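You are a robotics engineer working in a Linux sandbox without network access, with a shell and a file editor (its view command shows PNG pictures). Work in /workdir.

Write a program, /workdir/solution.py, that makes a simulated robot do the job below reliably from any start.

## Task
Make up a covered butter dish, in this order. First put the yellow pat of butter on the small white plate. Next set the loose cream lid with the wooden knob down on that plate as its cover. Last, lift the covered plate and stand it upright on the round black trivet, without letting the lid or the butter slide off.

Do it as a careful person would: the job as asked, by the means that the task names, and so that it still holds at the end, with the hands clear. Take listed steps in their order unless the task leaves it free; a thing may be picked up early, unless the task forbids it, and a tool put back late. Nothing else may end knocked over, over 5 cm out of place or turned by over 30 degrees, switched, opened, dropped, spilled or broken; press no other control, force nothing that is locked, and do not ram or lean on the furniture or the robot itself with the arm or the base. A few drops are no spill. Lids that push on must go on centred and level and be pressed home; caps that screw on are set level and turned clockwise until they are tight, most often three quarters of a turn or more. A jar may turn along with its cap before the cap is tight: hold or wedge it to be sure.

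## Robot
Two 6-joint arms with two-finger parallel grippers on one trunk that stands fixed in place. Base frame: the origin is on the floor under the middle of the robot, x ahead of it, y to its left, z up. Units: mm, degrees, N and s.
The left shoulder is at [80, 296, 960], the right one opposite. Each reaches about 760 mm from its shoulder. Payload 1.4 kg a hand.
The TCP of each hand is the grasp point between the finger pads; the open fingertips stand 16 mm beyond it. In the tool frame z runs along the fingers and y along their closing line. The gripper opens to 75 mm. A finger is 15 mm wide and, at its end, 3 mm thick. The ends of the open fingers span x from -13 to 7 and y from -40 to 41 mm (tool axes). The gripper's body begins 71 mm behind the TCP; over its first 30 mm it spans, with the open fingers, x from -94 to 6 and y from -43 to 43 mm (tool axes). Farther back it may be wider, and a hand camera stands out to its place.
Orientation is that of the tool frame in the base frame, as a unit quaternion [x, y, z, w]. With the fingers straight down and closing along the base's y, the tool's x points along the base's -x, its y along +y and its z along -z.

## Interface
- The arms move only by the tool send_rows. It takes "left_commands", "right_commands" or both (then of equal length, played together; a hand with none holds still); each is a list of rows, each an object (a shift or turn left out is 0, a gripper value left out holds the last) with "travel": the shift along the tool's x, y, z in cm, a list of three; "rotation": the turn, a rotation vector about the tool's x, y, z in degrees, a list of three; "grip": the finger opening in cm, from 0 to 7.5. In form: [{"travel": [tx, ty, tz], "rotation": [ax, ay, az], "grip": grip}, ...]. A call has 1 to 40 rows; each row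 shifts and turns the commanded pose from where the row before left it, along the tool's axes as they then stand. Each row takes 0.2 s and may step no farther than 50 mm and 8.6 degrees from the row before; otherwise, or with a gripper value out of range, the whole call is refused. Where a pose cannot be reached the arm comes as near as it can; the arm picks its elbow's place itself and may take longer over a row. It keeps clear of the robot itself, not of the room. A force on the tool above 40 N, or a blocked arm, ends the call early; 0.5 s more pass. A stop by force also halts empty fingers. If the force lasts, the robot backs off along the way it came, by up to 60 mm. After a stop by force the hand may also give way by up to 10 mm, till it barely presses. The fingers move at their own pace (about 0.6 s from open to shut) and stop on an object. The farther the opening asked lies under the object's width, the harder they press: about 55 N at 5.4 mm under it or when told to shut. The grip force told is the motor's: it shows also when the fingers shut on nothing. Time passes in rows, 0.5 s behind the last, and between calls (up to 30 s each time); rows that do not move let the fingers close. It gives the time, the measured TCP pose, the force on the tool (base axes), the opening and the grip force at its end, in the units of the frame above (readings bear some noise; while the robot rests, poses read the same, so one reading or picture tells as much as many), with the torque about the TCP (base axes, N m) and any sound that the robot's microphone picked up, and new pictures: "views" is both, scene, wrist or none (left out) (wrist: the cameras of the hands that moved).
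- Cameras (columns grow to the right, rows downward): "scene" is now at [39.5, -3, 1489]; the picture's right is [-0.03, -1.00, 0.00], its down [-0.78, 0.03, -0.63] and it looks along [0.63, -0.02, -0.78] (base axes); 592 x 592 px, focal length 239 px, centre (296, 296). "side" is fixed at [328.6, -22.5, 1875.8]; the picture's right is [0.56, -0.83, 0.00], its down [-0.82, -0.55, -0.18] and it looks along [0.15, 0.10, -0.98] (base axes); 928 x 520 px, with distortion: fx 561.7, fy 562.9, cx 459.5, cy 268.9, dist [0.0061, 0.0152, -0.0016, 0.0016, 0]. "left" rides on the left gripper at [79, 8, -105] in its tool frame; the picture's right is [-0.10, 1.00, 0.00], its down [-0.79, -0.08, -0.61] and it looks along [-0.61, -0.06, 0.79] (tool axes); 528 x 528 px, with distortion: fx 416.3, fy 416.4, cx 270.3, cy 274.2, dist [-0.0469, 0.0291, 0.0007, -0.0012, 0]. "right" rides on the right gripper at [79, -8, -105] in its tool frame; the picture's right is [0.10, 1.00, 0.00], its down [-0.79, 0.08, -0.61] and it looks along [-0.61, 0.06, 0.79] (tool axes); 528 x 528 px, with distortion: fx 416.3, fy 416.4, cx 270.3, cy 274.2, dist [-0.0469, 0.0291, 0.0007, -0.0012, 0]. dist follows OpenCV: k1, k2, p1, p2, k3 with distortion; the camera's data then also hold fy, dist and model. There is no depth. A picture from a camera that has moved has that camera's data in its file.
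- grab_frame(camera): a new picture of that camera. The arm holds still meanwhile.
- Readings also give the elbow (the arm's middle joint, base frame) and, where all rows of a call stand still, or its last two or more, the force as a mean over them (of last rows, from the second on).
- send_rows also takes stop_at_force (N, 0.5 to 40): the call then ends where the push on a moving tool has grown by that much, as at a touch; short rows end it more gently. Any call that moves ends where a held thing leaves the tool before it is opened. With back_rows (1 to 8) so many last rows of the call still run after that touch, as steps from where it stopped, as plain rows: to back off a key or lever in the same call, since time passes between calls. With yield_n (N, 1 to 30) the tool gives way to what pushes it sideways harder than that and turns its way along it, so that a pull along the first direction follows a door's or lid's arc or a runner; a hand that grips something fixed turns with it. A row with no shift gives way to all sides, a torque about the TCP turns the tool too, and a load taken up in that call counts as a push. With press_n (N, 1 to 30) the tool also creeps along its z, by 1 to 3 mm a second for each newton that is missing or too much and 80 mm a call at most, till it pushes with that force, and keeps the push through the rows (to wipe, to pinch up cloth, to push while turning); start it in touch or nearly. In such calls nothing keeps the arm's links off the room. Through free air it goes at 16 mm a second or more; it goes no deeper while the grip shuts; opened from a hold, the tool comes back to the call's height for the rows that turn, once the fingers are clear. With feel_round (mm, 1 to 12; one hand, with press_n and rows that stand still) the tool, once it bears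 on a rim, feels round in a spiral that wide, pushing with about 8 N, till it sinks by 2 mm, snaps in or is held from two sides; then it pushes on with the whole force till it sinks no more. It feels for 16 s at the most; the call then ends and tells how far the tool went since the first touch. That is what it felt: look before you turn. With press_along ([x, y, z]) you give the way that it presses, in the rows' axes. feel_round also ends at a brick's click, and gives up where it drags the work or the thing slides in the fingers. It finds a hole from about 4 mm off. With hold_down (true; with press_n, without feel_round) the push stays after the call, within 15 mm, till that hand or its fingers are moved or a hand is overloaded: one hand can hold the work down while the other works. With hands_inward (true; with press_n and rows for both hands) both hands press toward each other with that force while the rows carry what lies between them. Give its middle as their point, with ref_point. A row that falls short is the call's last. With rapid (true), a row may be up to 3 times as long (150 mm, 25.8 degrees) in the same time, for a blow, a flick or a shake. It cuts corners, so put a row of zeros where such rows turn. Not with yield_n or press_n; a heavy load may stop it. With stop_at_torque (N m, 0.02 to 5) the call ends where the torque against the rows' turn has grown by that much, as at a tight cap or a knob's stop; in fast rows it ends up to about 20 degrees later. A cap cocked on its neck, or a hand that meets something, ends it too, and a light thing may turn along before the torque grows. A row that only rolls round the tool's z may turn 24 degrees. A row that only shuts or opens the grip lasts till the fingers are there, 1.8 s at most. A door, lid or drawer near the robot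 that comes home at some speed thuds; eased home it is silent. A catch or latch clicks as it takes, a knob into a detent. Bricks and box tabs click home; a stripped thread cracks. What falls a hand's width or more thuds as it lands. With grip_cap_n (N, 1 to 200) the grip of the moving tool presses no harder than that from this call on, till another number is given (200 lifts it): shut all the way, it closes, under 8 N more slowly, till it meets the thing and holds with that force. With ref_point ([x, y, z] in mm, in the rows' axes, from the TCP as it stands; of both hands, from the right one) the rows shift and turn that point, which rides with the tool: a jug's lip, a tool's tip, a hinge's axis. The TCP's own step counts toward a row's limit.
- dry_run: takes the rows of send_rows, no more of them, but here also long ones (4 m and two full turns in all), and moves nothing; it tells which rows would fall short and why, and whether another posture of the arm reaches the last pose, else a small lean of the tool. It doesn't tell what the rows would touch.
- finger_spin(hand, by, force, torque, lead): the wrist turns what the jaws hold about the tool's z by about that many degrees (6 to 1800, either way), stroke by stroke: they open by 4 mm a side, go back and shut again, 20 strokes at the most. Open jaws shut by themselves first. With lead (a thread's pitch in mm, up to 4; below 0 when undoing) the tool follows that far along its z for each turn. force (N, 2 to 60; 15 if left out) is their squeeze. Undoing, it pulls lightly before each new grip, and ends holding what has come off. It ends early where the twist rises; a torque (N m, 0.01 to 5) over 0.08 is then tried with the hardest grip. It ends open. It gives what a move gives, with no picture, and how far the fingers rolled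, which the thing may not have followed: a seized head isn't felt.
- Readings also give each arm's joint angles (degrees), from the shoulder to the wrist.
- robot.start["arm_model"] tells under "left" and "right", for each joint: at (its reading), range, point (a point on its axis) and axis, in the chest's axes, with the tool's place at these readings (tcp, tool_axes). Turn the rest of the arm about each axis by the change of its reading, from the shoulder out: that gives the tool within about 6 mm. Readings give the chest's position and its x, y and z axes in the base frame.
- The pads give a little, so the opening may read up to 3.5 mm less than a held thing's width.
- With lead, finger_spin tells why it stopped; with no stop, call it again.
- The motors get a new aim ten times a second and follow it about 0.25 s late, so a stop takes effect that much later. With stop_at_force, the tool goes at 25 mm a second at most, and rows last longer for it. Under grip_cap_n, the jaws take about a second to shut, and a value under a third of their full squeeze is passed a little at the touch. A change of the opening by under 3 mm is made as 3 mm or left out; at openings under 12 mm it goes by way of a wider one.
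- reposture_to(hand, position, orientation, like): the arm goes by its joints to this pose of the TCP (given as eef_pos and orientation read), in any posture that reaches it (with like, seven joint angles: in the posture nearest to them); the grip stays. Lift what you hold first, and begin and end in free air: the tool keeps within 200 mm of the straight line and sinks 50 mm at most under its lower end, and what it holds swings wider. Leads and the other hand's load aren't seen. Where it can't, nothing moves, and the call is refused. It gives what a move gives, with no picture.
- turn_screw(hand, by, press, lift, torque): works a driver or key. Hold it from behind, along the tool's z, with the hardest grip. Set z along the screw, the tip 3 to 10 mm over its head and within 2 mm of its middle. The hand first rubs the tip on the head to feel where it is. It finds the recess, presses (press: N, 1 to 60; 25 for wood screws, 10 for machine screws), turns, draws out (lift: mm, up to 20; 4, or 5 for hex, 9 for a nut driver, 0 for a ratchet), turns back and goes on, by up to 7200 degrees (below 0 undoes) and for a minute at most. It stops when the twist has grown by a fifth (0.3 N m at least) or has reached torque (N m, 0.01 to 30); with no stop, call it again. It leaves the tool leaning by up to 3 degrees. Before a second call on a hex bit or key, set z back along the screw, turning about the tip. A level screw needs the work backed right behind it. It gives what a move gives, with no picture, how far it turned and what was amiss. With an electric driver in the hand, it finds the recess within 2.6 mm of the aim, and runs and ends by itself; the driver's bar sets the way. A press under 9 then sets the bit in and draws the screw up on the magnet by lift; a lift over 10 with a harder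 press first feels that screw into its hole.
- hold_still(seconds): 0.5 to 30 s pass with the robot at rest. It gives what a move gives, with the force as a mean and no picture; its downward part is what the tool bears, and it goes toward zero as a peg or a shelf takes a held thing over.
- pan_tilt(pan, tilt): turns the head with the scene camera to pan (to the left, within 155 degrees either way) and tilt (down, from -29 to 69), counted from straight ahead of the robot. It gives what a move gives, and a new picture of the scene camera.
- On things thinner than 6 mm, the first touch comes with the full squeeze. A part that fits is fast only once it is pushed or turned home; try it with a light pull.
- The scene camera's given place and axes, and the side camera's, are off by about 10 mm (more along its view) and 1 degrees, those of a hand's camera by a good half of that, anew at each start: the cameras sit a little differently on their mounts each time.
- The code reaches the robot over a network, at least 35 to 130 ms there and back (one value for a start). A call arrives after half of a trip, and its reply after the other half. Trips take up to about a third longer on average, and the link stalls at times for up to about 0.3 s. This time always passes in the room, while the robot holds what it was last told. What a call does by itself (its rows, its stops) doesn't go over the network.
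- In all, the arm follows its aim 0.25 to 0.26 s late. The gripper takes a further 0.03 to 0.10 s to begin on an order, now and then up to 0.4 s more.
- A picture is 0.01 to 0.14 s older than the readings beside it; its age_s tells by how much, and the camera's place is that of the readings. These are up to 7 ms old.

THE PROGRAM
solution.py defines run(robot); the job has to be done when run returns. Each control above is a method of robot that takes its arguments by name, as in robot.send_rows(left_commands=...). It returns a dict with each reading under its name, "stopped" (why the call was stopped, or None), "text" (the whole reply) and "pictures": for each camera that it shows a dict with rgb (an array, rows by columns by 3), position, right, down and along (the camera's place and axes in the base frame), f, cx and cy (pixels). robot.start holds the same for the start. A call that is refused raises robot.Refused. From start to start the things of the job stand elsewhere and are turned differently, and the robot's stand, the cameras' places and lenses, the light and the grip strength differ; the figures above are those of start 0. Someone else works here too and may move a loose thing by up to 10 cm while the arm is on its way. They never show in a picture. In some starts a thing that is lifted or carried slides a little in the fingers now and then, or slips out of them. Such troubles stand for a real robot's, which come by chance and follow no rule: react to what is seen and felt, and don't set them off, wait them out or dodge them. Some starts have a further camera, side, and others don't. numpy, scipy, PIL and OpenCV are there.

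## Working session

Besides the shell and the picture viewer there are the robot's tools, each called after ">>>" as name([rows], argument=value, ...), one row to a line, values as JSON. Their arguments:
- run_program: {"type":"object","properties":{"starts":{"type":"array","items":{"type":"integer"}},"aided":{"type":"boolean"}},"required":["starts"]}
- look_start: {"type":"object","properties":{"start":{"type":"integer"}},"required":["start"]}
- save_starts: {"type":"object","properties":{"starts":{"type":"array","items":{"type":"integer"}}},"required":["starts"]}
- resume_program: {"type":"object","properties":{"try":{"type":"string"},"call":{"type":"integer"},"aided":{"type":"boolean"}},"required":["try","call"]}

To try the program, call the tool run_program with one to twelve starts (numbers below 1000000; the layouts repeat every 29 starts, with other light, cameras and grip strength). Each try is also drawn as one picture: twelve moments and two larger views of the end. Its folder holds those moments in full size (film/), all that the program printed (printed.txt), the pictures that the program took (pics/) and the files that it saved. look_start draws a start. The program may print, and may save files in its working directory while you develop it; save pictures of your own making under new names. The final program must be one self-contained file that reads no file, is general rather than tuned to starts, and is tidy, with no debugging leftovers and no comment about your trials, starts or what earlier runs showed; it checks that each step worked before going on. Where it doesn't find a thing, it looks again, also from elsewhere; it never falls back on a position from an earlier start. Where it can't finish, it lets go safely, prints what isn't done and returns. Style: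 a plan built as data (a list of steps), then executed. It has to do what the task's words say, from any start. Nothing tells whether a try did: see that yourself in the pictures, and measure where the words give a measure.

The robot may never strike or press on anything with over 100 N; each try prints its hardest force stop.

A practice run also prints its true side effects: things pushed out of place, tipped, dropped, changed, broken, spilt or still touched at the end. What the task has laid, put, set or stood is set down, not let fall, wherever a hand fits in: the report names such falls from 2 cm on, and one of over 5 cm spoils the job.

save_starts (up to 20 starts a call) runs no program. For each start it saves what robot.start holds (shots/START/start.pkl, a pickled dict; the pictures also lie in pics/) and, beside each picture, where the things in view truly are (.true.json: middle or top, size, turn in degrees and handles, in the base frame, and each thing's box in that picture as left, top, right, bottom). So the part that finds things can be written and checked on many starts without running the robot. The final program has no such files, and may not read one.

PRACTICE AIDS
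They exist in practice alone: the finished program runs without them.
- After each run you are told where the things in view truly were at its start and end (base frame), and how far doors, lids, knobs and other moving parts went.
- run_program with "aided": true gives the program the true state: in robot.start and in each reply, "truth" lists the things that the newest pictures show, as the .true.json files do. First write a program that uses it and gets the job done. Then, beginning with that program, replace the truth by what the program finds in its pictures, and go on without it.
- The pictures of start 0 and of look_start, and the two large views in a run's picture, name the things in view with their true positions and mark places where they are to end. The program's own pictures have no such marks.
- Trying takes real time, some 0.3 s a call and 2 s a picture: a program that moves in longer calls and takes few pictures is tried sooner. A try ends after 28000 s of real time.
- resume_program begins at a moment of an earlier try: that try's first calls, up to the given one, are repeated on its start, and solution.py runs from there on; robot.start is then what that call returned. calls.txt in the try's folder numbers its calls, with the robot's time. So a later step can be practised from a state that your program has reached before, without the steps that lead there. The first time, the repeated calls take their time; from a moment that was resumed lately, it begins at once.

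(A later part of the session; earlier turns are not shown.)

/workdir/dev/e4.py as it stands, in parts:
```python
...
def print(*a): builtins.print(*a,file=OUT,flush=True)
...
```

```bash
cd /workdir; ls; ls dev; wc -l dev/*.py; cat dev/kin.py dev/bot.py
```

```text
dev
pics
runs
sheet.py
shots
solution.py
start0
base.py
bot.py
ds.py
e1.py
e2.py
e3.py
e4.py
fits.pkl
kin.py
mont.py
mount.pkl
t1.py
t2.py
t3.py
t4.py
t5.py
vis0.py
vis1.py
   99 dev/base.py
   58 dev/bot.py
    9 dev/ds.py
   36 dev/e1.py
   32 dev/e2.py
   30 dev/e3.py
   19 dev/e4.py
   55 dev/kin.py
   13 dev/mont.py
   24 dev/t1.py
   69 dev/t2.py
   25 dev/t3.py
   79 dev/t4.py
   28 dev/t5.py
   29 dev/vis0.py
   87 dev/vis1.py
  692 total
import pickle, time
import numpy as np, cv2
from scipy.spatial.transform import Rotation as Rot
from scipy.optimize import least_squares
from scipy import ndimage as ndi
np.set_printoptions(precision=2, suppress=True, linewidth=160)
UP=np.array([0.,0,1])
DOWN=np.diag([-1.,1,-1])
def rv(v): return cv2.Rodrigues(np.radians(np.asarray(v,float)))[0]
def rvec(R): return Rot.from_matrix(R).as_rotvec(degrees=True)
def orient(yaw,tilt,roll=0):
    return rv([0,0,yaw])@rv([0,-tilt,0])@DOWN@rv([0,0,roll])
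def wrap(a): return (a+180)%360-180
def heading(v): return np.degrees(np.arctan2(v[1],v[0]))
def flat(a): return np.array([np.cos(np.radians(a)),np.sin(np.radians(a)),0])
class Kin:
    def __init__(s,start,side):
        m=start['arm_model'][side]; keep=[0,1,3,4,5,6]
        C=np.array(start['chest axes']).T; o=np.array(start['chest position'])
        s.at=np.array(m['at'])[keep]; s.lim=np.array(m['range'])[keep]
        s.pt=np.array(m['point'])[keep]@C.T+o; s.ax=np.array(m['axis'])[keep]@C.T
        s.ax/=np.linalg.norm(s.ax,axis=1)[:,None]
        s.tcp=C@np.array(m['tcp'])+o; s.R=Rot.from_matrix(C@np.array(m['tool_axes']).T).as_matrix()
        k=np.linalg.lstsq(np.c_[s.ax[4],-s.ax[5]],s.pt[5]-s.pt[4],rcond=None)[0]
        W=s.pt[5]+k[1]*s.ax[5]
        s.wrist=s.R.T@(W-s.tcp)
        s.base=s.pt[0]*[1,1,0]
        s.shoulder=np.array([np.linalg.norm((s.pt[1]-s.base)[:2]),s.pt[1][2]])
        s.links=[np.linalg.norm(s.pt[2]-s.pt[1]),np.linalg.norm(s.pt[3]-s.pt[2]),np.linalg.norm(W-s.pt[3])]
        u=flat(heading(W-s.base)); n=np.cross(UP,u)
        s.sign=np.sign([s.ax[0]@UP,s.ax[1]@n,s.ax[2]@n,s.ax[3]@n,s.ax[4]@np.cross(s.R[:,2],n),s.ax[5]@s.R[:,2]])
        s.zero=s.at-s.sign*s.angles(s.tcp,s.R)[0]
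    def angles(s,p,R):
        W=p+R@s.wrist-s.base; az=heading(W); u=flat(az); n=np.cross(UP,u); z=R[:,2]
        pitch=np.arctan2(z@u,z[2])
        r,h=np.array([W@u,W[2]])-s.shoulder-s.links[2]*np.array([np.sin(pitch),np.cos(pitch)])
        a,b=s.links[:2]; d=np.hypot(r,h)
        elbow=np.arccos(np.clip((d*d-a*a-b*b)/(2*a*b),-1,1))
        upper=np.arctan2(r,h)-np.arctan2(b*np.sin(elbow),a+b*np.cos(elbow))
        e=np.cos(pitch)*u-np.sin(pitch)*UP
        roll=np.arctan2(-e@R[:,1],e@R[:,0])
        return np.r_[az,wrap(np.degrees([upper,elbow,pitch-upper-elbow,np.arcsin(z@n),roll]))],a+b-d
    def ik(s,p,R):
        g,spare=s.angles(p,R)
        q=s.zero+s.sign*g
        return q,min(spare,np.min(q-s.lim[:,0]),np.min(s.lim[:,1]-q))
    def fk(s,q,jac=False):
        R=np.eye(3);t=np.zeros(3);P=[];A=[]
        for a,p,d in zip(s.ax,s.pt,q-s.at):
            P.append(R@p+t);A.append(R@a)
            Q=rv(a*d)
            t=t+R@(p-Q@p);R=R@Q
        p=R@s.tcp+t
        if jac: return p,R@s.R,np.array(A),np.array(P)
        return p,R@s.R
class Bot:
    def __init__(s,robot):
        s.r=robot; s.last=robot.start; s.log=[]
        s.kin={h:Kin(robot.start,h) for h in ('left','right')}
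    def pose(s,h,rep=None):
        rep=rep or s.last
        return np.array(rep[h+'_eef_pos'],float),Rot.from_quat(rep[h+'_orientation']).as_matrix()
    def q(s,h): return np.array(s.last[h+'_joint angles'])[[0,1,3,4,5,6]]
    def az(s,h,p): return heading(p-s.kin[h].base)
    def ok(s,h,p,R,m=2): return s.kin[h].ik(np.array(p,float),R)[1]>m
    def path(s,h,p,R,step,ang,n=None):
        k=s.kin[h]; p0,R0=s.pose(h)
        assert k.ik(p,R)[1]>0,('unreachable',p)
        a=wrap(s.az(h,p)-s.az(h,p0)); Z=rv([0,0,-a])
        d=Z@(p-k.base)-(p0-k.base); w=rvec(R0.T@Z@R)
        q0,q1=k.ik(p0,R0)[0],k.ik(p,R)[0]
        ways=[lambda t:(k.base+rv([0,0,a*t])@(p0-k.base+d*t),rv([0,0,a*t])@R0@rv(w*t)),lambda t:k.fk(q0+(q1-q0)*t)]
        for f in ways:
            m=n or 1
            while True:
                P=[f(i/m) for i in range(m+1)]
                if all(np.linalg.norm(x[0]-y[0])<step and np.linalg.norm(rvec(x[1].T@y[1]))<ang for x,y in zip(P,P[1:])): break
                m+=1
            if all(k.ik(*x)[1]>0 for x in P[1:]): return P
        print('path trouble'); return P
    def note(s,tag,rep):
        if 'left_eef_pos' in rep: s.last=rep
        s.log.append((tag,dict(rep)))
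        return rep
    def go(s,h,p=None,R=None,grip=None,tag='',step=35,ang=7,n=None,wait=0,**kw):
        if p is None: 
            rows=[{}]; p,R=s.pose(h)
        else:
            p=np.array(p,float); R=s.pose(h)[1] if R is None else R
            P=s.path(h,p,R,step,ang,n)
            rows=[{'travel':(a[1].T@(b[0]-a[0])/10).tolist(),'rotation':rvec(a[1].T@b[1]).tolist()} for a,b in zip(P,P[1:])]
        rows+=[{} for _ in range(wait)]
        if grip is not None: rows[0]['grip']=grip/10
        while len(rows)>40:
            s.note(tag,s.r.send_rows(**{h+'_commands':rows[:40]})); rows=rows[40:]
        rep=s.r.send_rows(**{h+'_commands':rows},**kw)
        s.note(tag,rep)
        pm,Rm=s.pose(h)
        print(len(s.log),tag,h,'cmd',p.round(),'err',(pm-p).round(1),'rot',rvec(Rm@R.T).round(1),'F',rep[h+'_ft_force'],'T',rep[h+'_wrist_torque'],'open',rep[h+'_opening'],rep[h+'_gripper_force'],'t',rep['time_s'],rep['stopped'],[v for k,v in rep.items() if 'reach' in k])
        return rep
    def snap(s,cam,tag=''):
        return s.note(tag,s.r.grab_frame(camera=cam))
    def save(s):
        pickle.dump({'start':s.r.start,'log':s.log},open('log.pkl','wb'))
    def park(s,h):
        sg=1 if h=='left' else -1
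        p,R=s.pose(h)
        if p[2]<1000: s.go(h,[p[0],p[1],1005],R,tag='up')
        s.go(h,[237,sg*460,1030],orient(sg*40,15),tag='park')
def truth(rep):
    t=rep['truth']
    if isinstance(t,dict): t=t.get('things',t)
    return {x['name']:x for x in t}
```

```bash
cd /workdir/dev; cat vis0.py vis1.py ds.py mont.py; cat t2.py
```

```text
from kin import *
def unit(v): return v/np.linalg.norm(v,axis=-1,keepdims=True)
def ortho(M):
    u,_,vt=np.linalg.svd(M); return u@vt
class View:
    def __init__(s,pic):
        s.f=np.array([pic['f'],pic.get('fy',pic['f'])]); s.c=np.array([pic['cx'],pic['cy']])
        s.dist=np.array(pic.get('dist',np.zeros(5)),float)
        s.R=ortho(np.c_[pic['right'],pic['down'],pic['along']]); s.t=np.array(pic['position'],float)
        s.rgb=np.asarray(pic['rgb']); s.size=np.array(s.rgb.shape[1::-1])
        r,g,b=np.log(cv2.GaussianBlur(s.rgb.astype(np.float32),(0,0),0.7)+20).transpose(2,0,1)
        s.maps=np.dstack([(r+g+b)/3,(r+g)/2-b,r-g]).astype(np.float32)
    def lens(s,C):
        xy=np.clip(C[...,:2]/np.maximum(C[...,2:],1),-3,3); x,y=xy[...,0],xy[...,1]
        k1,k2,p1,p2,k3=s.dist; r=x*x+y*y; m=1+r*(k1+r*(k2+r*k3))
        return np.stack([x*m+2*p1*x*y+p2*(r+2*x*x),y*m+p1*(r+2*y*y)+2*p2*x*y],-1)*s.f+s.c
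    def project(s,X): return s.lens((X-s.t)@s.R)
    def inside(s,px,m=3): return np.all((px>m)&(px<s.size-1-m),-1)
    def sample(s,px):
        sh=px.shape[:-1]; q=px.reshape(sh[0],-1,2).astype(np.float32)
        return cv2.remap(s.maps,q[...,0],q[...,1],cv2.INTER_LINEAR,borderMode=cv2.BORDER_REPLICATE).reshape(*sh,3)
    def edges(s,px,n,reach,ev,along=2):
        k=np.arange(-reach-2,reach+3.); t=np.stack([-n[:,1],n[:,0]],-1)
        P=px[:,None,None]+k[None,:,None,None]*n[:,None,None]+np.arange(-along,along+1)[None,None,:,None]*t[:,None,None]
        v=s.sample(P).mean(2); e=ev(v[:,:-2]-v[:,2:]); k=k[1:-1]
        peak=(e[:,1:-1]>=e[:,:-2])&(e[:,1:-1]>e[:,2:])
        sc=np.where(peak,e[:,1:-1],0)*np.exp(-0.5*(k[1:-1]/(0.8*reach+1))**2)
        j=sc.argmax(1)+1; i=np.arange(len(j)); a,b,c=e[i,j-1],e[i,j],e[i,j+1]
        return k[j]+np.clip(0.5*(a-c)/np.minimum(a-2*b+c,-1e-6),-.5,.5),np.where(sc.max(1)>0,b,0)
from vis0 import *
def rings(profile,n=72):
    a=np.arange(n)*2*np.pi/n
    return np.concatenate([np.c_[r*np.cos(a),r*np.sin(a),np.full(n,z)] for r,z in profile])
def block(size,r):
    d=unit(np.array([[x,y,z] for x in (0,.5,1) for y in (0,.5,1) for z in (0,.5,1)][1:]))
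    return np.concatenate([(np.array(size)/2-r+r*d)*[x,y,z] for x in (1,-1) for y in (1,-1) for z in (1,-1)])+[0,0,size[2]/2]
def pale(g): return np.maximum(np.maximum(g[...,0],-0.5*g[...,0])+3*np.minimum(g[...,1],0.5*np.maximum(g[...,1],0)+0.0),0)+1.5*np.maximum(g[...,1],0)
def pale(g): return np.maximum(g[...,0],-0.5*g[...,0])+3*g[...,1]
def yellow(g): return g[...,1]
def brown(g): return g[...,1]+g[...,2]
def dark(g): return -g[...,0]
SHAPES={'plate':[(rings([(79.5,19.5)]),pale,80)],
 'lid':[(rings([(56,0.5),(55.5,16),(53,20),(40,24),(10,26)]),pale,70),(rings([(7,35),(10,38),(10,41),(7,44)],24),brown,20)],
 'butter':[(block((42,36,22),3),yellow,60)],
 'trivet':[(rings([(90,10),(90,18)]),dark,80)]}
FINGER=np.array([[7.1,20.7,-45.6],[6.9,7.3,-13.2],[6.9,2,16],[3,0,16],[-9.5,0,10.3],[-45.1,0,-43]])
def outline(v,cloud,c,R,n):
    px=v.project(cloud@R.T+c).astype(np.float32)
    i=cv2.convexHull(px,returnPoints=False,clockwise=False).ravel(); i=np.r_[i,i[0]]
    d=np.diff(px[i],axis=0); L=np.maximum(np.linalg.norm(d,axis=1),1e-6); cum=np.r_[0,np.cumsum(L)]
    s=(np.arange(n)+.5)*cum[-1]/n; j=np.searchsorted(cum,s)-1; t=((s-cum[j])/L[j])[:,None]
    return cloud[i[j]]*(1-t)+cloud[i[j+1]]*t,np.c_[d[j,1],-d[j,0]]/L[j,None]
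def visible(v,px):
    ok=v.inside(px); m=getattr(v,'mask',None)
    if m is None: return ok
    q=np.clip(px,0,v.size-1).astype(int)
    return ok&(m[q[...,1],q[...,0]]==0)
def refine(v,name,c,R,c0,R0,sp,sr,reaches=(8,5,3,2,2),shape=None):
    shape=shape or SHAPES[name]
    W=1/np.r_[np.broadcast_to(sp,3),np.broadcast_to(sr,3)]
    for reach in reaches:
        obs=[]
        for cloud,ev,n in shape:
            X,N=outline(v,cloud,c,R,n); px=v.project(X@R.T+c)
            o,e=v.edges(px,N,reach,ev); obs.append((X,N,px+o[:,None]*N,e/(e+0.03+1e-9)*(e>0),visible(v,px)))
        X,N,Q,w,vis=[np.concatenate(a) for a in zip(*obs)]; w=np.maximum(w,0)*vis
        for _ in range(3):
            A=X@R.T; px=v.project(A+c); r=np.sum((px-Q)*N,1)
            G=np.stack([np.sum((v.project(A+c+0.1*e)-px)*N,1)*10 for e in np.eye(3)],1)
            J=np.c_[G,np.radians(np.cross(A,G))]
            k=w**2/(1+(r/(0.3*reach))**2)**2
            H=J.T@(J*k[:,None])+np.diag(W**2)
            d=-np.linalg.solve(H,J.T@(k*r)+W**2*np.r_[c-c0,np.degrees(cv2.Rodrigues(R@R0.T)[0].ravel())])
            c=c+d[:3]; R=rv(d[3:])@R
    good=w*np.exp(-0.5*(r/0.9)**2)
    return dict(c=c,R=R,score=good.sum()/max(vis.sum(),0.4*len(vis)),seen=vis.mean(),cov=np.linalg.inv(H),px=px,good=good,r=r,w=w)
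def coarse(v,name,c0,R0,C,Rs,d):
    tot=0;cnt=0;N_=0
    maps=v.maps; v.maps=cv2.GaussianBlur(maps,(0,0),d/3)
    for cloud,ev,n in SHAPES[name]:
        X,N=outline(v,cloud,c0,R0,n//2)
        px=v.project(np.einsum('kij,nj->kni',Rs,X)+C[:,None])
        e=ev(v.sample(px-d*N)-v.sample(px+d*N)); vis=visible(v,px)
        tot=tot+(e/(np.abs(e)+0.1)*vis).sum(1); cnt=cnt+vis.sum(1); N_+=len(X)
    v.maps=maps
    return tot/np.maximum(cnt,0.5*N_)
RNG=np.random.default_rng(0)
def search(v,name,c0,R0,sp,sr,n=4000,top=6):
    C=c0+RNG.normal(size=(n,3))*sp; Rs=Rot.from_rotvec(RNG.normal(size=(n,3))*sr,degrees=True).as_matrix()@R0
    size=np.ptp(v.project(SHAPES[name][0][0]@R0.T+c0),axis=0).max(); d=float(np.clip(size/25,2,8))
    sc=coarse(v,name,c0,R0,C,Rs,d)
    reach=[max(2,int(round(d*k))) for k in (1.8,1.2,.8,.5,.3,.2)]
    fits=[refine(v,name,C[i],Rs[i],c0,R0,sp,sr,reach) for i in np.argsort(-sc)[:top]]
    return max(fits,key=lambda f:f['score'])
def hand_mask(v,p,R,w):
    m=np.zeros(v.size[::-1],np.uint8)
    for sg in (1,-1):
        S=(np.r_[FINGER,[[-70,0,-75],[7,30,-65]]]+[0,w/2,0])*[1,sg,1]
        cv2.fillPoly(m,[v.project(S@R.T+p).round().astype(np.int32)],1)
    y=v.project(p+R@[7,0,-60])[1]; m[int(y):]=1
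    return cv2.dilate(m,np.ones((9,9),np.uint8))
def draw(v,fits,s=1):
    im=cv2.resize(v.rgb[...,::-1].copy(),None,fx=s,fy=s,interpolation=cv2.INTER_CUBIC)
    for f in fits:
        for p,g in zip(f['px'],f['good']):
            if np.abs(p).max()<3000: cv2.circle(im,tuple(((p+.5)*s-.5).round().astype(int)),1 if s<2 else 2,(0,200,0) if g>0.4 else (0,0,255),-1)
    return im
def true_pose(T,name):
    if name=='butter':
        b=T['butter pat']; k=np.array(b['corners']); e=[k[1]-k[0]+k[2]-k[3],k[2]-k[1]+k[3]-k[0]]
        e=max(e,key=lambda x:np.linalg.norm(x[:2]))
        return np.array(b['centre'])-[0,0,11],rv([0,0,heading(e)])
    if name=='trivet':
        t=T['trivet']; return (np.array(t['top'])-[0,0,18] if 'top' in t else np.array(t['centre'])-[0,0,9]),np.eye(3)
    t=T['side plate' if name=='plate' else name]
    return np.array(t['centre'])-[0,0,t['size'][2]/2],np.eye(3)
import pickle,glob,numpy as np
def frames(pattern):
    for f in sorted(glob.glob(f'/workdir/runs/{pattern}/log.pkl')):
        L=pickle.load(open(f,'rb')); last=L['start']
        for i,e in enumerate(L['log']):
            tag,r=e[:2]
            if 'left_eef_pos' in r: last=r
            for c,p in (r.get('pictures') or {}).items():
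                yield dict(run=f.split('/')[-2],i=i,tag=tag,cam=c,pic=p,rep=r,read=last,start=L['start'],T={x['name']:x for x in r.get('truth',[])})
import sys,cv2,numpy as np
def mont(files,out,cols=3,size=500):
    ims=[]
    for f in files:
        im=cv2.imread(f) if isinstance(f,str) else f
        s=size/max(im.shape[:2]); im=cv2.resize(im,None,fx=s,fy=s,interpolation=cv2.INTER_AREA if s<1 else cv2.INTER_CUBIC)
        c=np.zeros((size,size,3),np.uint8); c[:im.shape[0],:im.shape[1]]=im[:size,:size]
        if isinstance(f,str): cv2.putText(c,f.split('/')[-1][:-4],(4,16),0,0.5,(0,255,255),1)
        ims.append(c)
    while len(ims)%cols: ims.append(np.zeros_like(ims[0]))
    cv2.imwrite(out,np.vstack([np.hstack(ims[i:i+cols]) for i in range(0,len(ims),cols)]))
if __name__=='__main__':
    mont(sys.argv[3:],'/workdir/pics/m.png',int(sys.argv[1]),int(sys.argv[2]))
from vis0 import *
from ds import *
import glob
F=[f for f in frames('004_*') if f['cam']!='scene']
for s in range(20):
    if s in (0,1,2,4,5,8): continue
    st=pickle.load(open(f'../shots/{s}/start.pkl','rb'))
    for h in ('left','right'): F.append(dict(run=f's{s}',cam=h,pic=st['pictures'][h],read=st,tag='start'))
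groups={}
for f in F:
    v=View(f['pic']); h=f['cam']; R=Rot.from_quat(f['read'][h+'_orientation']).as_matrix(); p=np.array(f['read'][h+'_eef_pos'])
    v.t=R.T@(v.t-p); v.R=R.T@v.R
    groups.setdefault((f['run'],h),[]).append((v,f['read'][h+'_opening']))
NOM={h:(ortho(np.mean([v.R for k,g in groups.items() if k[1]==h for v,w in g],0)),np.mean([v.t for k,g in groups.items() if k[1]==h for v,w in g],0)) for h in ('left','right')}
print(NOM)
# polyline: outer far, outer kink, outer tip, inner tip, inner kink, inner far
shape=np.array([[6,22,-45],[6,9,-14],[5,2.5,16],[2,0,16],[-13,0,8],[-45,0,-35.]])
NS=[8,8,1,4,10]
def pts(shape,w):
    X=[];D=[]
    for sg in (1,-1):
        S=(shape+[0,w/2,0])*[1,sg,1]
        for a,b,n in zip(S,S[1:],NS):
            for t in ((np.arange(n)+1)/(n+1)): X.append(a+(b-a)*t); D.append((b-a)*sg)
    return np.array(X),unit(np.array(D))
def proj(v,h,m,X):
    R,t=NOM[h]; return v.lens((X-t-m[:3])@(rv(m[3:])@R))
ev=lambda g:-g[...,0]
def meas(v,h,m,w,reach):
    X,D=pts(shape,w); px=proj(v,h,m,X); d=unit(proj(v,h,m,X+D)-px); n=np.c_[d[:,1],-d[:,0]]*-1
    o,e=v.edges(px,n,reach,ev); return px+o[:,None]*n,n,(e>0.1)&v.inside(px),e
keys=list(groups); M={}
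for k in keys:
    h=k[1]; v,w=groups[k][0]; X,D=pts(shape,w); px=proj(v,h,np.zeros(6),X); d=unit(proj(v,h,np.zeros(6),X+D)-px); n=-np.c_[d[:,1],-d[:,0]]
    G=np.array(np.meshgrid(np.arange(-14,15,1.),np.arange(-12,13,1.),np.arange(-14,15,2.))).reshape(3,-1).T@NOM[h][0].T
    P=v.lens((X[None]-NOM[h][1]-G[:,None])@NOM[h][0])
    sc=np.clip(v.sample(P+3*n)[...,0]-v.sample(P-3*n)[...,0],0,0.5).mean(1)
    M[k]=np.r_[G[sc.argmax()],0,0,0]
for reach in (10,8,6,4,3,3,3,2,2):
    obs={k:[(v,w,*meas(v,k[1],M[k],w,reach)) for v,w in (groups[k][:2]+groups[k][3:6])] for k in keys}
    def res(k,m,sh):
        out=[]
        for v,w,q,n,ok,e in obs[k]:
            out.append(np.sum((proj(v,k[1],m,pts(sh,w)[0])-q)*n,1)*ok)
        return np.concatenate(out)
    free=np.ones((6,3),bool); free[3:,1]=False; free[2:4,2]=False
    sh0=shape.copy()
    def allres(x):
        sh=sh0.copy(); sh[free]+=x[:free.sum()]; ms=x[free.sum():].reshape(-1,6)
        return np.concatenate([res(k,m,sh) for k,m in zip(keys,ms)]+[(ms/[4,4,4,.6,.6,.6]).ravel()*0.5,x[:free.sum()]*0.3])
    import scipy.sparse as sp
    lens_=[len(res(k,M[k],shape)) for k in keys]; nf=free.sum()
    S=sp.lil_matrix((sum(lens_)+6*len(keys)+nf,nf+6*len(keys))); r=0
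    for i,l in enumerate(lens_): S[r:r+l,:nf]=1; S[r:r+l,nf+6*i:nf+6*i+6]=1; r+=l
    for i in range(6*len(keys)): S[r+i,nf+i]=1
    for i in range(nf): S[r+6*len(keys)+i,i]=1
    sol=least_squares(allres,np.r_[np.zeros(nf),np.concatenate([M[k] for k in keys])],jac_sparsity=S,loss='soft_l1',f_scale=0.7,max_nfev=25,x_scale='jac')
    shape[free]+=sol.x[:nf]
    for k,m in zip(keys,sol.x[nf:].reshape(-1,6)): M[k]=m
    print(reach,np.median(np.abs(sol.fun[sol.fun!=0])),shape.round(1).tolist())
A=np.array([M[k] for k in keys]); print(A.mean(0),A.std(0)); print(A[:12])
for h in ('left','right'): print(h,np.mean([M[k] for k in keys if k[1]==h],0))
pickle.dump((NOM,M,shape),open('mount.pkl','wb'))
ims=[]
for k in keys[:4]+keys[14:16]:
    v,w,q,n,ok,e=obs[k][-1]; im=cv2.resize((255*(v.rgb[...,::-1]/255.)**.6).astype(np.uint8),None,fx=2,fy=2)
    for p_ in proj(v,k[1],M[k],pts(shape,w)[0]): cv2.circle(im,tuple((p_*2+.5).round().astype(int)),2,(0,0,255),-1)
    ims.append(im[380:860,100:950])
cv2.imwrite('../pics/a.png',np.vstack([np.hstack(ims[i:i+2]) for i in (0,2,4)]))
```

```bash
cd /workdir/dev; cat t4.py; cat e3.py; cat e4.py; ls ../runs; ls ../runs/004_start0 ../runs/004_start0/pics | head -70
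```

```text
from vis1 import *
from ds import *
import scipy.sparse as sp
NOM,M,_=pickle.load(open('mount.pkl','rb'))
rows=pickle.load(open('fits.pkl','rb'))
key={(r[0],r[3]):r for r in rows}
def shapes(x):
    return {'plate':[(rings([(79.5,x[0]),(x[1],x[2]),(40,0)]),pale,80)],
 'lid':[(rings([(56,0.5),(x[3],x[4]),(x[5],x[6]),(40,x[7]),(10,26)]),pale,70),(rings([(x[8],x[9]),(x[10],x[11]),(x[10],x[12]),(x[13],44)],24),brown,20)],
 'butter':[(block((x[14],x[15],x[16]),x[17]),yellow,60)],
 'trivet':[(rings([(x[18],x[19]),(x[20],18)]),dark,80)]}
x0=np.array([19.5,64,6.5, 55.5,16,53,20,24, 7,35,10,38,41,7, 42,36,22,3, 90,10,90.])
# per-image camera pose from all objects, shape shared
obs=[]
for f in frames('004_*'):
    if (f['run'],f['i']) not in key or f['cam']=='scene': continue
    h=f['cam']; r=key[f['run'],f['i']]
    v=View(f['pic']); R=r[7]; p=r[6]
    m=M[f['run'],h]; v.R=R@rv(m[3:])@NOM[h][0]; v.t=p+R@(NOM[h][1]+m[:3]); v.mask=hand_mask(v,p,R,f['read'][h+'_opening'])
    name=f['tag'] if f['tag']!='rim' else 'plate'
    c0,R0=true_pose(f['T'],name); fit=r[4]
    if name!='butter':
        n=fit['R'][:,2]; fit['R']=rv(np.degrees(np.cross(UP,n)))
    obs.append(dict(v=v,name=name,c0=c0,R0=R0,c=fit['c'],R=fit['R'],run=f['run'],h=h,q=r[8],p=p,Rt=R,start=f['start'],tag=f['tag']))
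groups=sorted({(o['run'],o['h']) for o in obs})
K={g:Kin([o for o in obs if o['run']==g[0]][0]['start'],g[1]) for g in groups}
def grav(k,q):
    p,R,A,P=k.fk(q,True)
    pts=[(P[1]+P[2])/2,(P[2]+P[3])/2,P[3],p+R@[-44,0,-130]]; ms=[1.4,1.0,0.4,1.0]; first=[1,2,3,5]
    t=np.zeros(6)
    for X,m_,j in zip(pts,ms,first):
        for i in range(j+1): t[i]+=A[i]@np.cross(X-P[i],[0,0,-9.81e-3*m_])
    return t
x=x0.copy(); D=np.zeros((len(groups),6)); comp=np.zeros(3); bias=np.zeros(4)
names=['plate','lid','butter','trivet']
for it in range(5):
    S=shapes(x); lin=[]
    for o in obs:
        fit=refine(o['v'],o['name'],o['c'],o['R'],o['c0'],o['R0'],40,8,(3,2,2),S[o['name']]); o['c'],o['R']=fit['c'],fit['R']; o['score']=fit['score']
        v=o['v'];c=o['c'];R=o['R']
        # edge residual jacobians wrt pose and shape
        Ns=[];Xs=[];Js=[]
        for pi,(cloud,ev,n) in enumerate(S[o['name']]):
            X,N=outline(v,cloud,c,R,n); Xs.append(X);Ns.append(N)
            px=v.project(cloud@R.T+c); sup=(N@px.T).max(1); J=np.zeros((n,len(x)))
            for j in range(len(x)):
                xx=x.copy(); xx[j]+=0.2; cl=shapes(xx)[o['name']][pi][0]
                if not np.array_equal(cl,cloud): J[:,j]=((N@v.project(cl@R.T+c).T).max(1)-sup)/0.2
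            Js.append(J)
        X=np.concatenate(Xs);N=np.concatenate(Ns);Js=np.concatenate(Js)
        A=X@R.T;px=v.project(A+c); off,e=np.concatenate([np.array(v.edges(v.project(a@R.T+c),b,3,s[1])) for a,b,s in zip(Xs,Ns,S[o['name']])],1)
        G=np.stack([np.sum((v.project(A+c+0.1*e_)-px)*N,1)*10 for e_ in np.eye(3)],1)
        Jp=np.c_[G,np.radians(np.cross(A,G))]; bi=names.index(o['name'])
        w=np.clip(e,0,9)/(np.clip(e,0,9)+0.03)*visible(v,px)/(1+((off-bias[bi])/1.0)**2)/1.2
        lin.append((Jp*w[:,None],Js*w[:,None],off*w,w,bi))
    ng=len(groups); nx=len(x); nv=nx+4+3+6*ng+6*len(obs); Hh=np.zeros((nv,nv)); bb=np.zeros(nv)
    def add(idx,J,r): Hh[np.ix_(idx,idx)]+=J.T@J; bb[idx]+=J.T@r
    mods=[]
    for i,(o,(Jp,Js,r,w,bi)) in enumerate(zip(obs,lin)):
        pi=nx+7+6*ng+6*i+np.arange(6)
        add(np.r_[np.arange(nx),nx+bi,pi],np.c_[Js,w,Jp],r)
        g=groups.index((o['run'],o['h'])); k=K[groups[g]]; _,_,A,P=k.fk(o['q'],True)
        # apparent = inverse of true error
        Jq=-np.vstack([np.radians(np.cross(A,o['c0']-P)).T,A.T]); tq=grav(k,o['q'])
        Jc=np.c_[Jq[:,1]*tq[1],Jq[:,2]*tq[2],Jq[:,3:]@tq[3:]]
        cur=np.r_[o['c']-o['c0'],rvec(o['R']@o['R0'].T)]
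        Cn=Jq@np.diag(np.array([.1,.1,.1,.3,.3,.3])**2)@Jq.T+np.diag([.5,.5,.5,.1,.1,.5 if o['name']=='butter' else 100])**2
        Wm=np.linalg.inv(np.linalg.cholesky(Cn))
        add(np.r_[nx+4+np.arange(3),nx+7+6*g+np.arange(6),pi],Wm@np.c_[Jc,Jq,-np.eye(6)],Wm@cur); mods.append((Jc,Jq,cur,g,pi))
    add(np.arange(nx),np.eye(nx)/2,(x0-x)/2); add(nx+np.arange(7),np.diag([1e3]*4+[.5]*3),np.zeros(7))
    add(nx+7+np.arange(6*ng),np.eye(6*ng)/1.5,np.zeros(6*ng))
    sol=np.linalg.solve(Hh,bb); x=x+np.clip(sol[:nx],-1,1); bias=sol[nx:nx+4]; comp=sol[nx+4:nx+7]; D=sol[nx+7:nx+7+6*ng].reshape(-1,6)
    print(x.round(1),bias,comp,[round(np.mean([o['score'] for o in obs if o['name']==n]),2) for n in names])
print(D.round(1)); print(D.std(0))
res={}
for o,(Jc,Jq,cur,g,pi) in zip(obs,mods):
    Z=rv([0,0,-heading(o['p']-K[groups[g]].base)]); r=cur+sol[pi]-Jc@comp-Jq@D[g]
    res.setdefault(o['tag'],[]).append(np.r_[Z@r[:3],(Z@r[3:])[:2]])
for k,r in res.items(): print(k,'mean',np.mean(r,0).round(1),'sd',np.std(r,0).round(1))
def run(robot):
    b=Bot(robot)
    try:
        for h in ('left','right'): b.park(h)
        T=truth(b.note('survey',robot.pan_tilt(pan=0,tilt=48)))
        B=np.array(T['butter pat']['centre']);P=np.array(T['side plate']['centre']);L=np.array(T['lid']['handles'][0])
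        V=np.array(T['trivet'].get('top') or T['trivet']['centre'])
        for h in ('right','left'):
            for name,X in (('butter',B),('lid',L),('plate',P+[0,0,10])):
                yaw=b.az(h,X)
                ts=[t for t in range(20,46,5) if b.ok(h,X+[0,0,10],orient(yaw,t)) and b.ok(h,X-140*orient(yaw,t)[:,2],orient(yaw,t))]
                if not ts: continue
                R=orient(yaw,ts[0])
                for d in (140,60):
                    b.go(h,X-d*R[:,2],R,tag=name,views='wrist')
                b.go(h,X-120*R[:,2],R,tag='back')
            yaw=b.az(h,P); roll=90 if h=='right' else -90
            X=P+[0,0,10]-70*flat(yaw); R=orient(yaw,57,roll)
            if b.ok(h,X,R):
                b.go(h,X-60*R[:,2]+[0,0,70],orient(yaw,45,roll),tag='rim',views='wrist',grip=30)
                b.go(h,X-50*R[:,2]+[0,0,15],R,tag='rim',views='wrist')
                b.go(h,X-50*R[:,2]+[0,0,65],R,tag='back')
            yaw=b.az(h,V); X=V+[0,0,20]-70*flat(yaw); R=orient(yaw,57,roll)
            if b.ok(h,X,R):
                b.go(h,X-90*R[:,2]+[0,0,30],R,tag='trivet',views='both')
            b.go(h,b.pose(h)[0]+[0,0,20]-20*flat(b.az(h,b.pose(h)[0])),tag='back',grip=75)
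            b.park(h)
        b.note('survey',robot.pan_tilt(pan=0,tilt=60))
    finally:
        b.save()
import builtins
OUT=open('out.txt','w')
def print(*a): builtins.print(*a,file=OUT,flush=True)
def run(robot):
    b=Bot(robot)
    try:
        for h in ('left','right'): b.park(h)
        h='right'
        for X,R in ((np.array([420,-150,1000.]),orient(22,57,90)),(np.array([620,-200,990.]),orient(10,40,0))):
            b.go(h,X+[0,0,20],R); b.go(h,X,R)
            u=flat(b.az(h,X)); Z=rv([0,0,-b.az(h,X)])
            for name,d,seq in (('z',UP,[-2]*4+[2]*9+[-2]*9+[6]*3+[-6]*3),('r',u,[2]*4+[-2]*7+[2]*7),('t',np.cross(UP,u),[2]*4+[-2]*6+[2]*5)):
                p0=b.pose(h)[0]; c=0; q0=b.q(h)
                for s in seq:
                    Rm=b.pose(h)[1]; c+=s
                    r=b.note('step',robot.send_rows(right_commands=[{'travel':(Rm.T@d*s/10).tolist()}]))
                    print('STEP',name,c,(Z@(b.pose(h)[0]-p0)).round(1),(b.q(h)-q0).round(1),(Z@r['right_ft_force']).round(1))
    finally:
        b.save()
002_start0
003_start0
004_start0
004_start1
004_start2
004_start4
004_start5
004_start8
005_start1
../runs/004_start0:
calls.txt
film
film.png
log.pkl
pics
printed.txt
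solution.py

../runs/004_start0/pics:
000_left.json
000_left.png
000_right.json
000_right.png
000_scene.json
000_scene.png
000_side.json
000_side.png
006_scene.json
006_scene.png
007_right.json
007_right.png
008_right.json
008_right.png
011_right.json
011_right.png
012_right.json
012_right.png
014_right.json
014_right.png
016_right.json
016_right.png
018_right.json
018_right.png
018_scene.json
018_scene.png
022_left.json
022_left.png
023_left.json
023_left.png
025_left.json
025_left.png
027_left.json
027_left.png
029_left.json
029_left.png
031_left.json
031_left.png
033_left.json
033_left.png
033_scene.json
033_scene.png
037_scene.json
037_scene.png
```

View /workdir/start0/pics/000_scene.png

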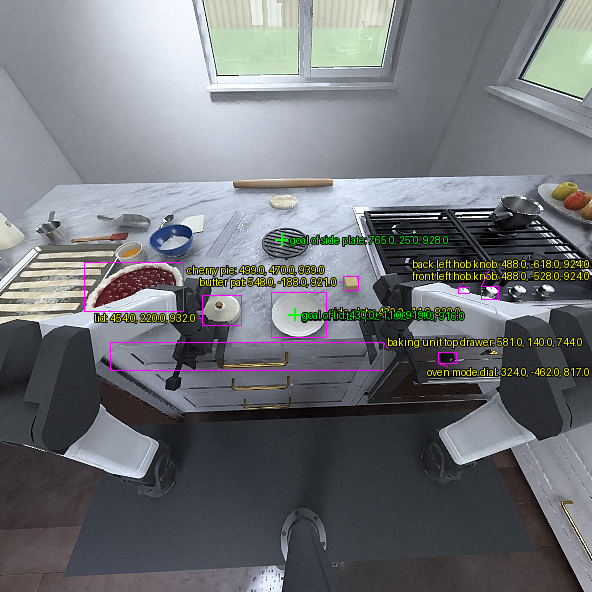

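```bash
cd /workdir/runs; head -12 005_start1/calls.txt; ls 005_start1; cd ../dev; cat t5.py; python - <<'E'
import pickle
L=pickle.load(open('../runs/005_start1/log.pkl','rb'))
r=L['log'][10][1]
for k,v in r.items():
    if k not in('pictures',): print(k,repr(v)[:700])
p=L['start']['pictures']['left']
print({k:v for k,v in p.items() if k!='rgb'})
E
```

```text
1 1.4 s send_rows
2 3.4 s send_rows
3 4.8 s send_rows
4 6.8 s send_rows
5 10.2 s send_rows
6 11.0 s send_rows
7 11.8 s send_rows
8 12.6 s send_rows
9 13.5 s send_rows
10 14.3 s send_rows
11 15.2 s send_rows
12 15.9 s send_rows
calls.txt
film
film.png
log.pkl
out.txt
pics
printed.txt
solution.py
from kin import *
import glob,re
allr=[]
for d in sorted(glob.glob('../runs/004_*')):
    L=pickle.load(open(d+'/log.pkl','rb')); st=L['start']
    K={h:Kin(st,h) for h in ('left','right')}
    pose=lambda r,h:(np.array(r[h+'_eef_pos']),Rot.from_quat(r[h+'_orientation']).as_matrix())
    cmd={h:pose(st,h) for h in K}; meas=dict(cmd)
    for line in open(d+'/printed.txt'):
        m=re.match(r'(\d+) (\w+) (left|right) cmd \[(.*?)\] err \[(.*?)\] rot \[(.*?)\]',line)
        if not m: continue
        r=L['log'][int(m[1])-1][1]; h=m[3]; p,R=pose(r,h)
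        tp=p-np.array(m[5].split(),float); tR=rv(np.array(m[6].split(),float)).T@R
        cp,cR=cmd[h]; mp,mR=meas[h]; T=cR@mR.T
        cmd[h]=(cp+T@(tp-mp),T@tR); q0=K[h].ik(mp,mR)[0]; meas[h]=(p,R)
        qc=K[h].ik(*cmd[h])[0]; q=K[h].ik(p,R)[0]
        _,_,A,P=K[h].fk(q,True); tau=np.einsum('ij,ij->i',A,np.cross(p-P,r[h+'_ft_force'])/1000+r[h+'_wrist_torque'])
        allr.append((d[-6:],h,q-q0,qc-q,tau,m[2]))
for key in sorted({a[:2] for a in allr}):
    dq=np.array([a[2] for a in allr if a[:2]==key]); lag=np.array([a[3] for a in allr if a[:2]==key]); out=[]
    for j in range(6):
        ok=np.abs(dq[:,j])>1; A=np.c_[np.sign(dq[ok,j]),np.ones(ok.sum())]; s=np.linalg.lstsq(A,lag[ok,j],rcond=None)[0]
        out.append(f'{s[0]:.2f}{s[1]:+.2f}({np.std(lag[ok,j]-A@s):.2f})')
    print(key,' '.join(out))
lag=np.array([a[3] for a in allr]); tau=np.array([a[4] for a in allr])
for j in range(6):
    s=np.polyfit(tau[:,j],lag[:,j],1); print(j,s,np.std(lag[:,j]-np.polyval(s,tau[:,j])).round(2),np.std(lag[:,j]).round(2))
for a in allr[:14]: print(a[1][0],a[5][:6].ljust(6),a[2].round(0),a[3],a[4])
stopped None
text "time_s: 15.2\nleft_eef_pos: [238.6, 459.7, 1034.0]\nleft_orientation: [-0.339, 0.931, 0.044, 0.127]\nleft_ft_force: [1.7, -0.2, 1.0]\nleft_wrist_torque: [0.03, 0.02, 0.02]\nleft_opening: 75.0\nleft_gripper_force: 0.1\nleft_joint angles: [-41.9, -10.4, 0.0, 100.9, 74.0, 89.3, -1.8]\nleft_elbow: [40.2, 282.1, 1220.0]\nright_eef_pos: [420.3, -149.3, 994.5]\nright_orientation: [0.49, 0.729, 0.396, 0.268]\nright_ft_force: [0.3, -1.0, 0.1]\nright_wrist_torque: [0.0, 0.01, 0.0]\nright_opening: 75.0\nright_gripper_force: 0.0\nright_joint angles: [13.1, -13.8, 0.0, 138.7, -1.7, 82.5, 85.0]\nright_elbow: [18.0, -310.1, 1216.0]\nright joints allow a turn about the tool's z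 of: [30.0, -210.0]\nchest po
time_s 15.2
left_eef_pos [238.6, 459.7, 1034.0]
left_orientation [-0.339, 0.931, 0.044, 0.127]
left_ft_force [1.7, -0.2, 1.0]
left_wrist_torque [0.03, 0.02, 0.02]
left_opening 75.0
left_gripper_force 0.1
left_joint angles [-41.9, -10.4, 0.0, 100.9, 74.0, 89.3, -1.8]
left_elbow [40.2, 282.1, 1220.0]
right_eef_pos [420.3, -149.3, 994.5]
right_orientation [0.49, 0.729, 0.396, 0.268]
right_ft_force [0.3, -1.0, 0.1]
right_wrist_torque [0.0, 0.01, 0.0]
right_opening 75.0
right_gripper_force 0.0
right_joint angles [13.1, -13.8, 0.0, 138.7, -1.7, 82.5, 85.0]
right_elbow [18.0, -310.1, 1216.0]
right joints allow a turn about the tool's z of [30.0, -210.0]
chest position [-0.0, -0.1, 959.9]
chest axes [[1.0, 0.0, 0.0], [0.0, 1.0, 0.0], [0.0, 0.0, 1.0]]
head pan, tilt [7.3, 50.7]
truth [{'name': 'butter pat', 'centre': [517.0, -190.0, 921.0], 'corners': [[541.0, -177.0, 916.0], [507.0, -164.0, 926.0], [493.0, -203.0, 914.0], [527.0, -216.0, 927.0]], 'top_z': 932.0}, {'name': 'butter plate', 'top': [461.0, -23.0, 916.0], 'size': [92.0, 92.0], 'yaw': -179.0}, {'name': 'lid', 'centre': [489.0, 170.0, 932.0], 'size': [112.0, 112.0, 44.0], 'yaw': -90.0, 'tilt': 0, 'foot_top_z': [910.0, 954.0], 'handles': [[489.0, 170.0, 949.0]]}, {'name': 'side plate', 'centre': [461.0, -23.0, 920.0], 'size': [160.0, 158.0, 20.0], 'yaw': -179.0, 'tilt': 0, 'foot_top_z': [910.0, 930.0]}, {'name': 'trivet', 'top': [756.0, -30.0, 928.0], 'size': [122.0, 122.0], 'yaw': 9.0}, {'name': 'cherry pie', 
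{'position': array([226.2, 307. , 990.6]), 'right': array([0.1063, 0.9943, 0.0096]), 'down': array([ 0.7849, -0.0898,  0.613 ]), 'along': array([ 0.6104, -0.0576, -0.79  ]), 'f': 416.3, 'cx': 270.3, 'cy': 274.2, 'fy': 416.4, 'dist': array([-0.0469,  0.0291,  0.0007, -0.0012,  0.    ]), 'model': 'radial', 'age_s': 0.027}
```

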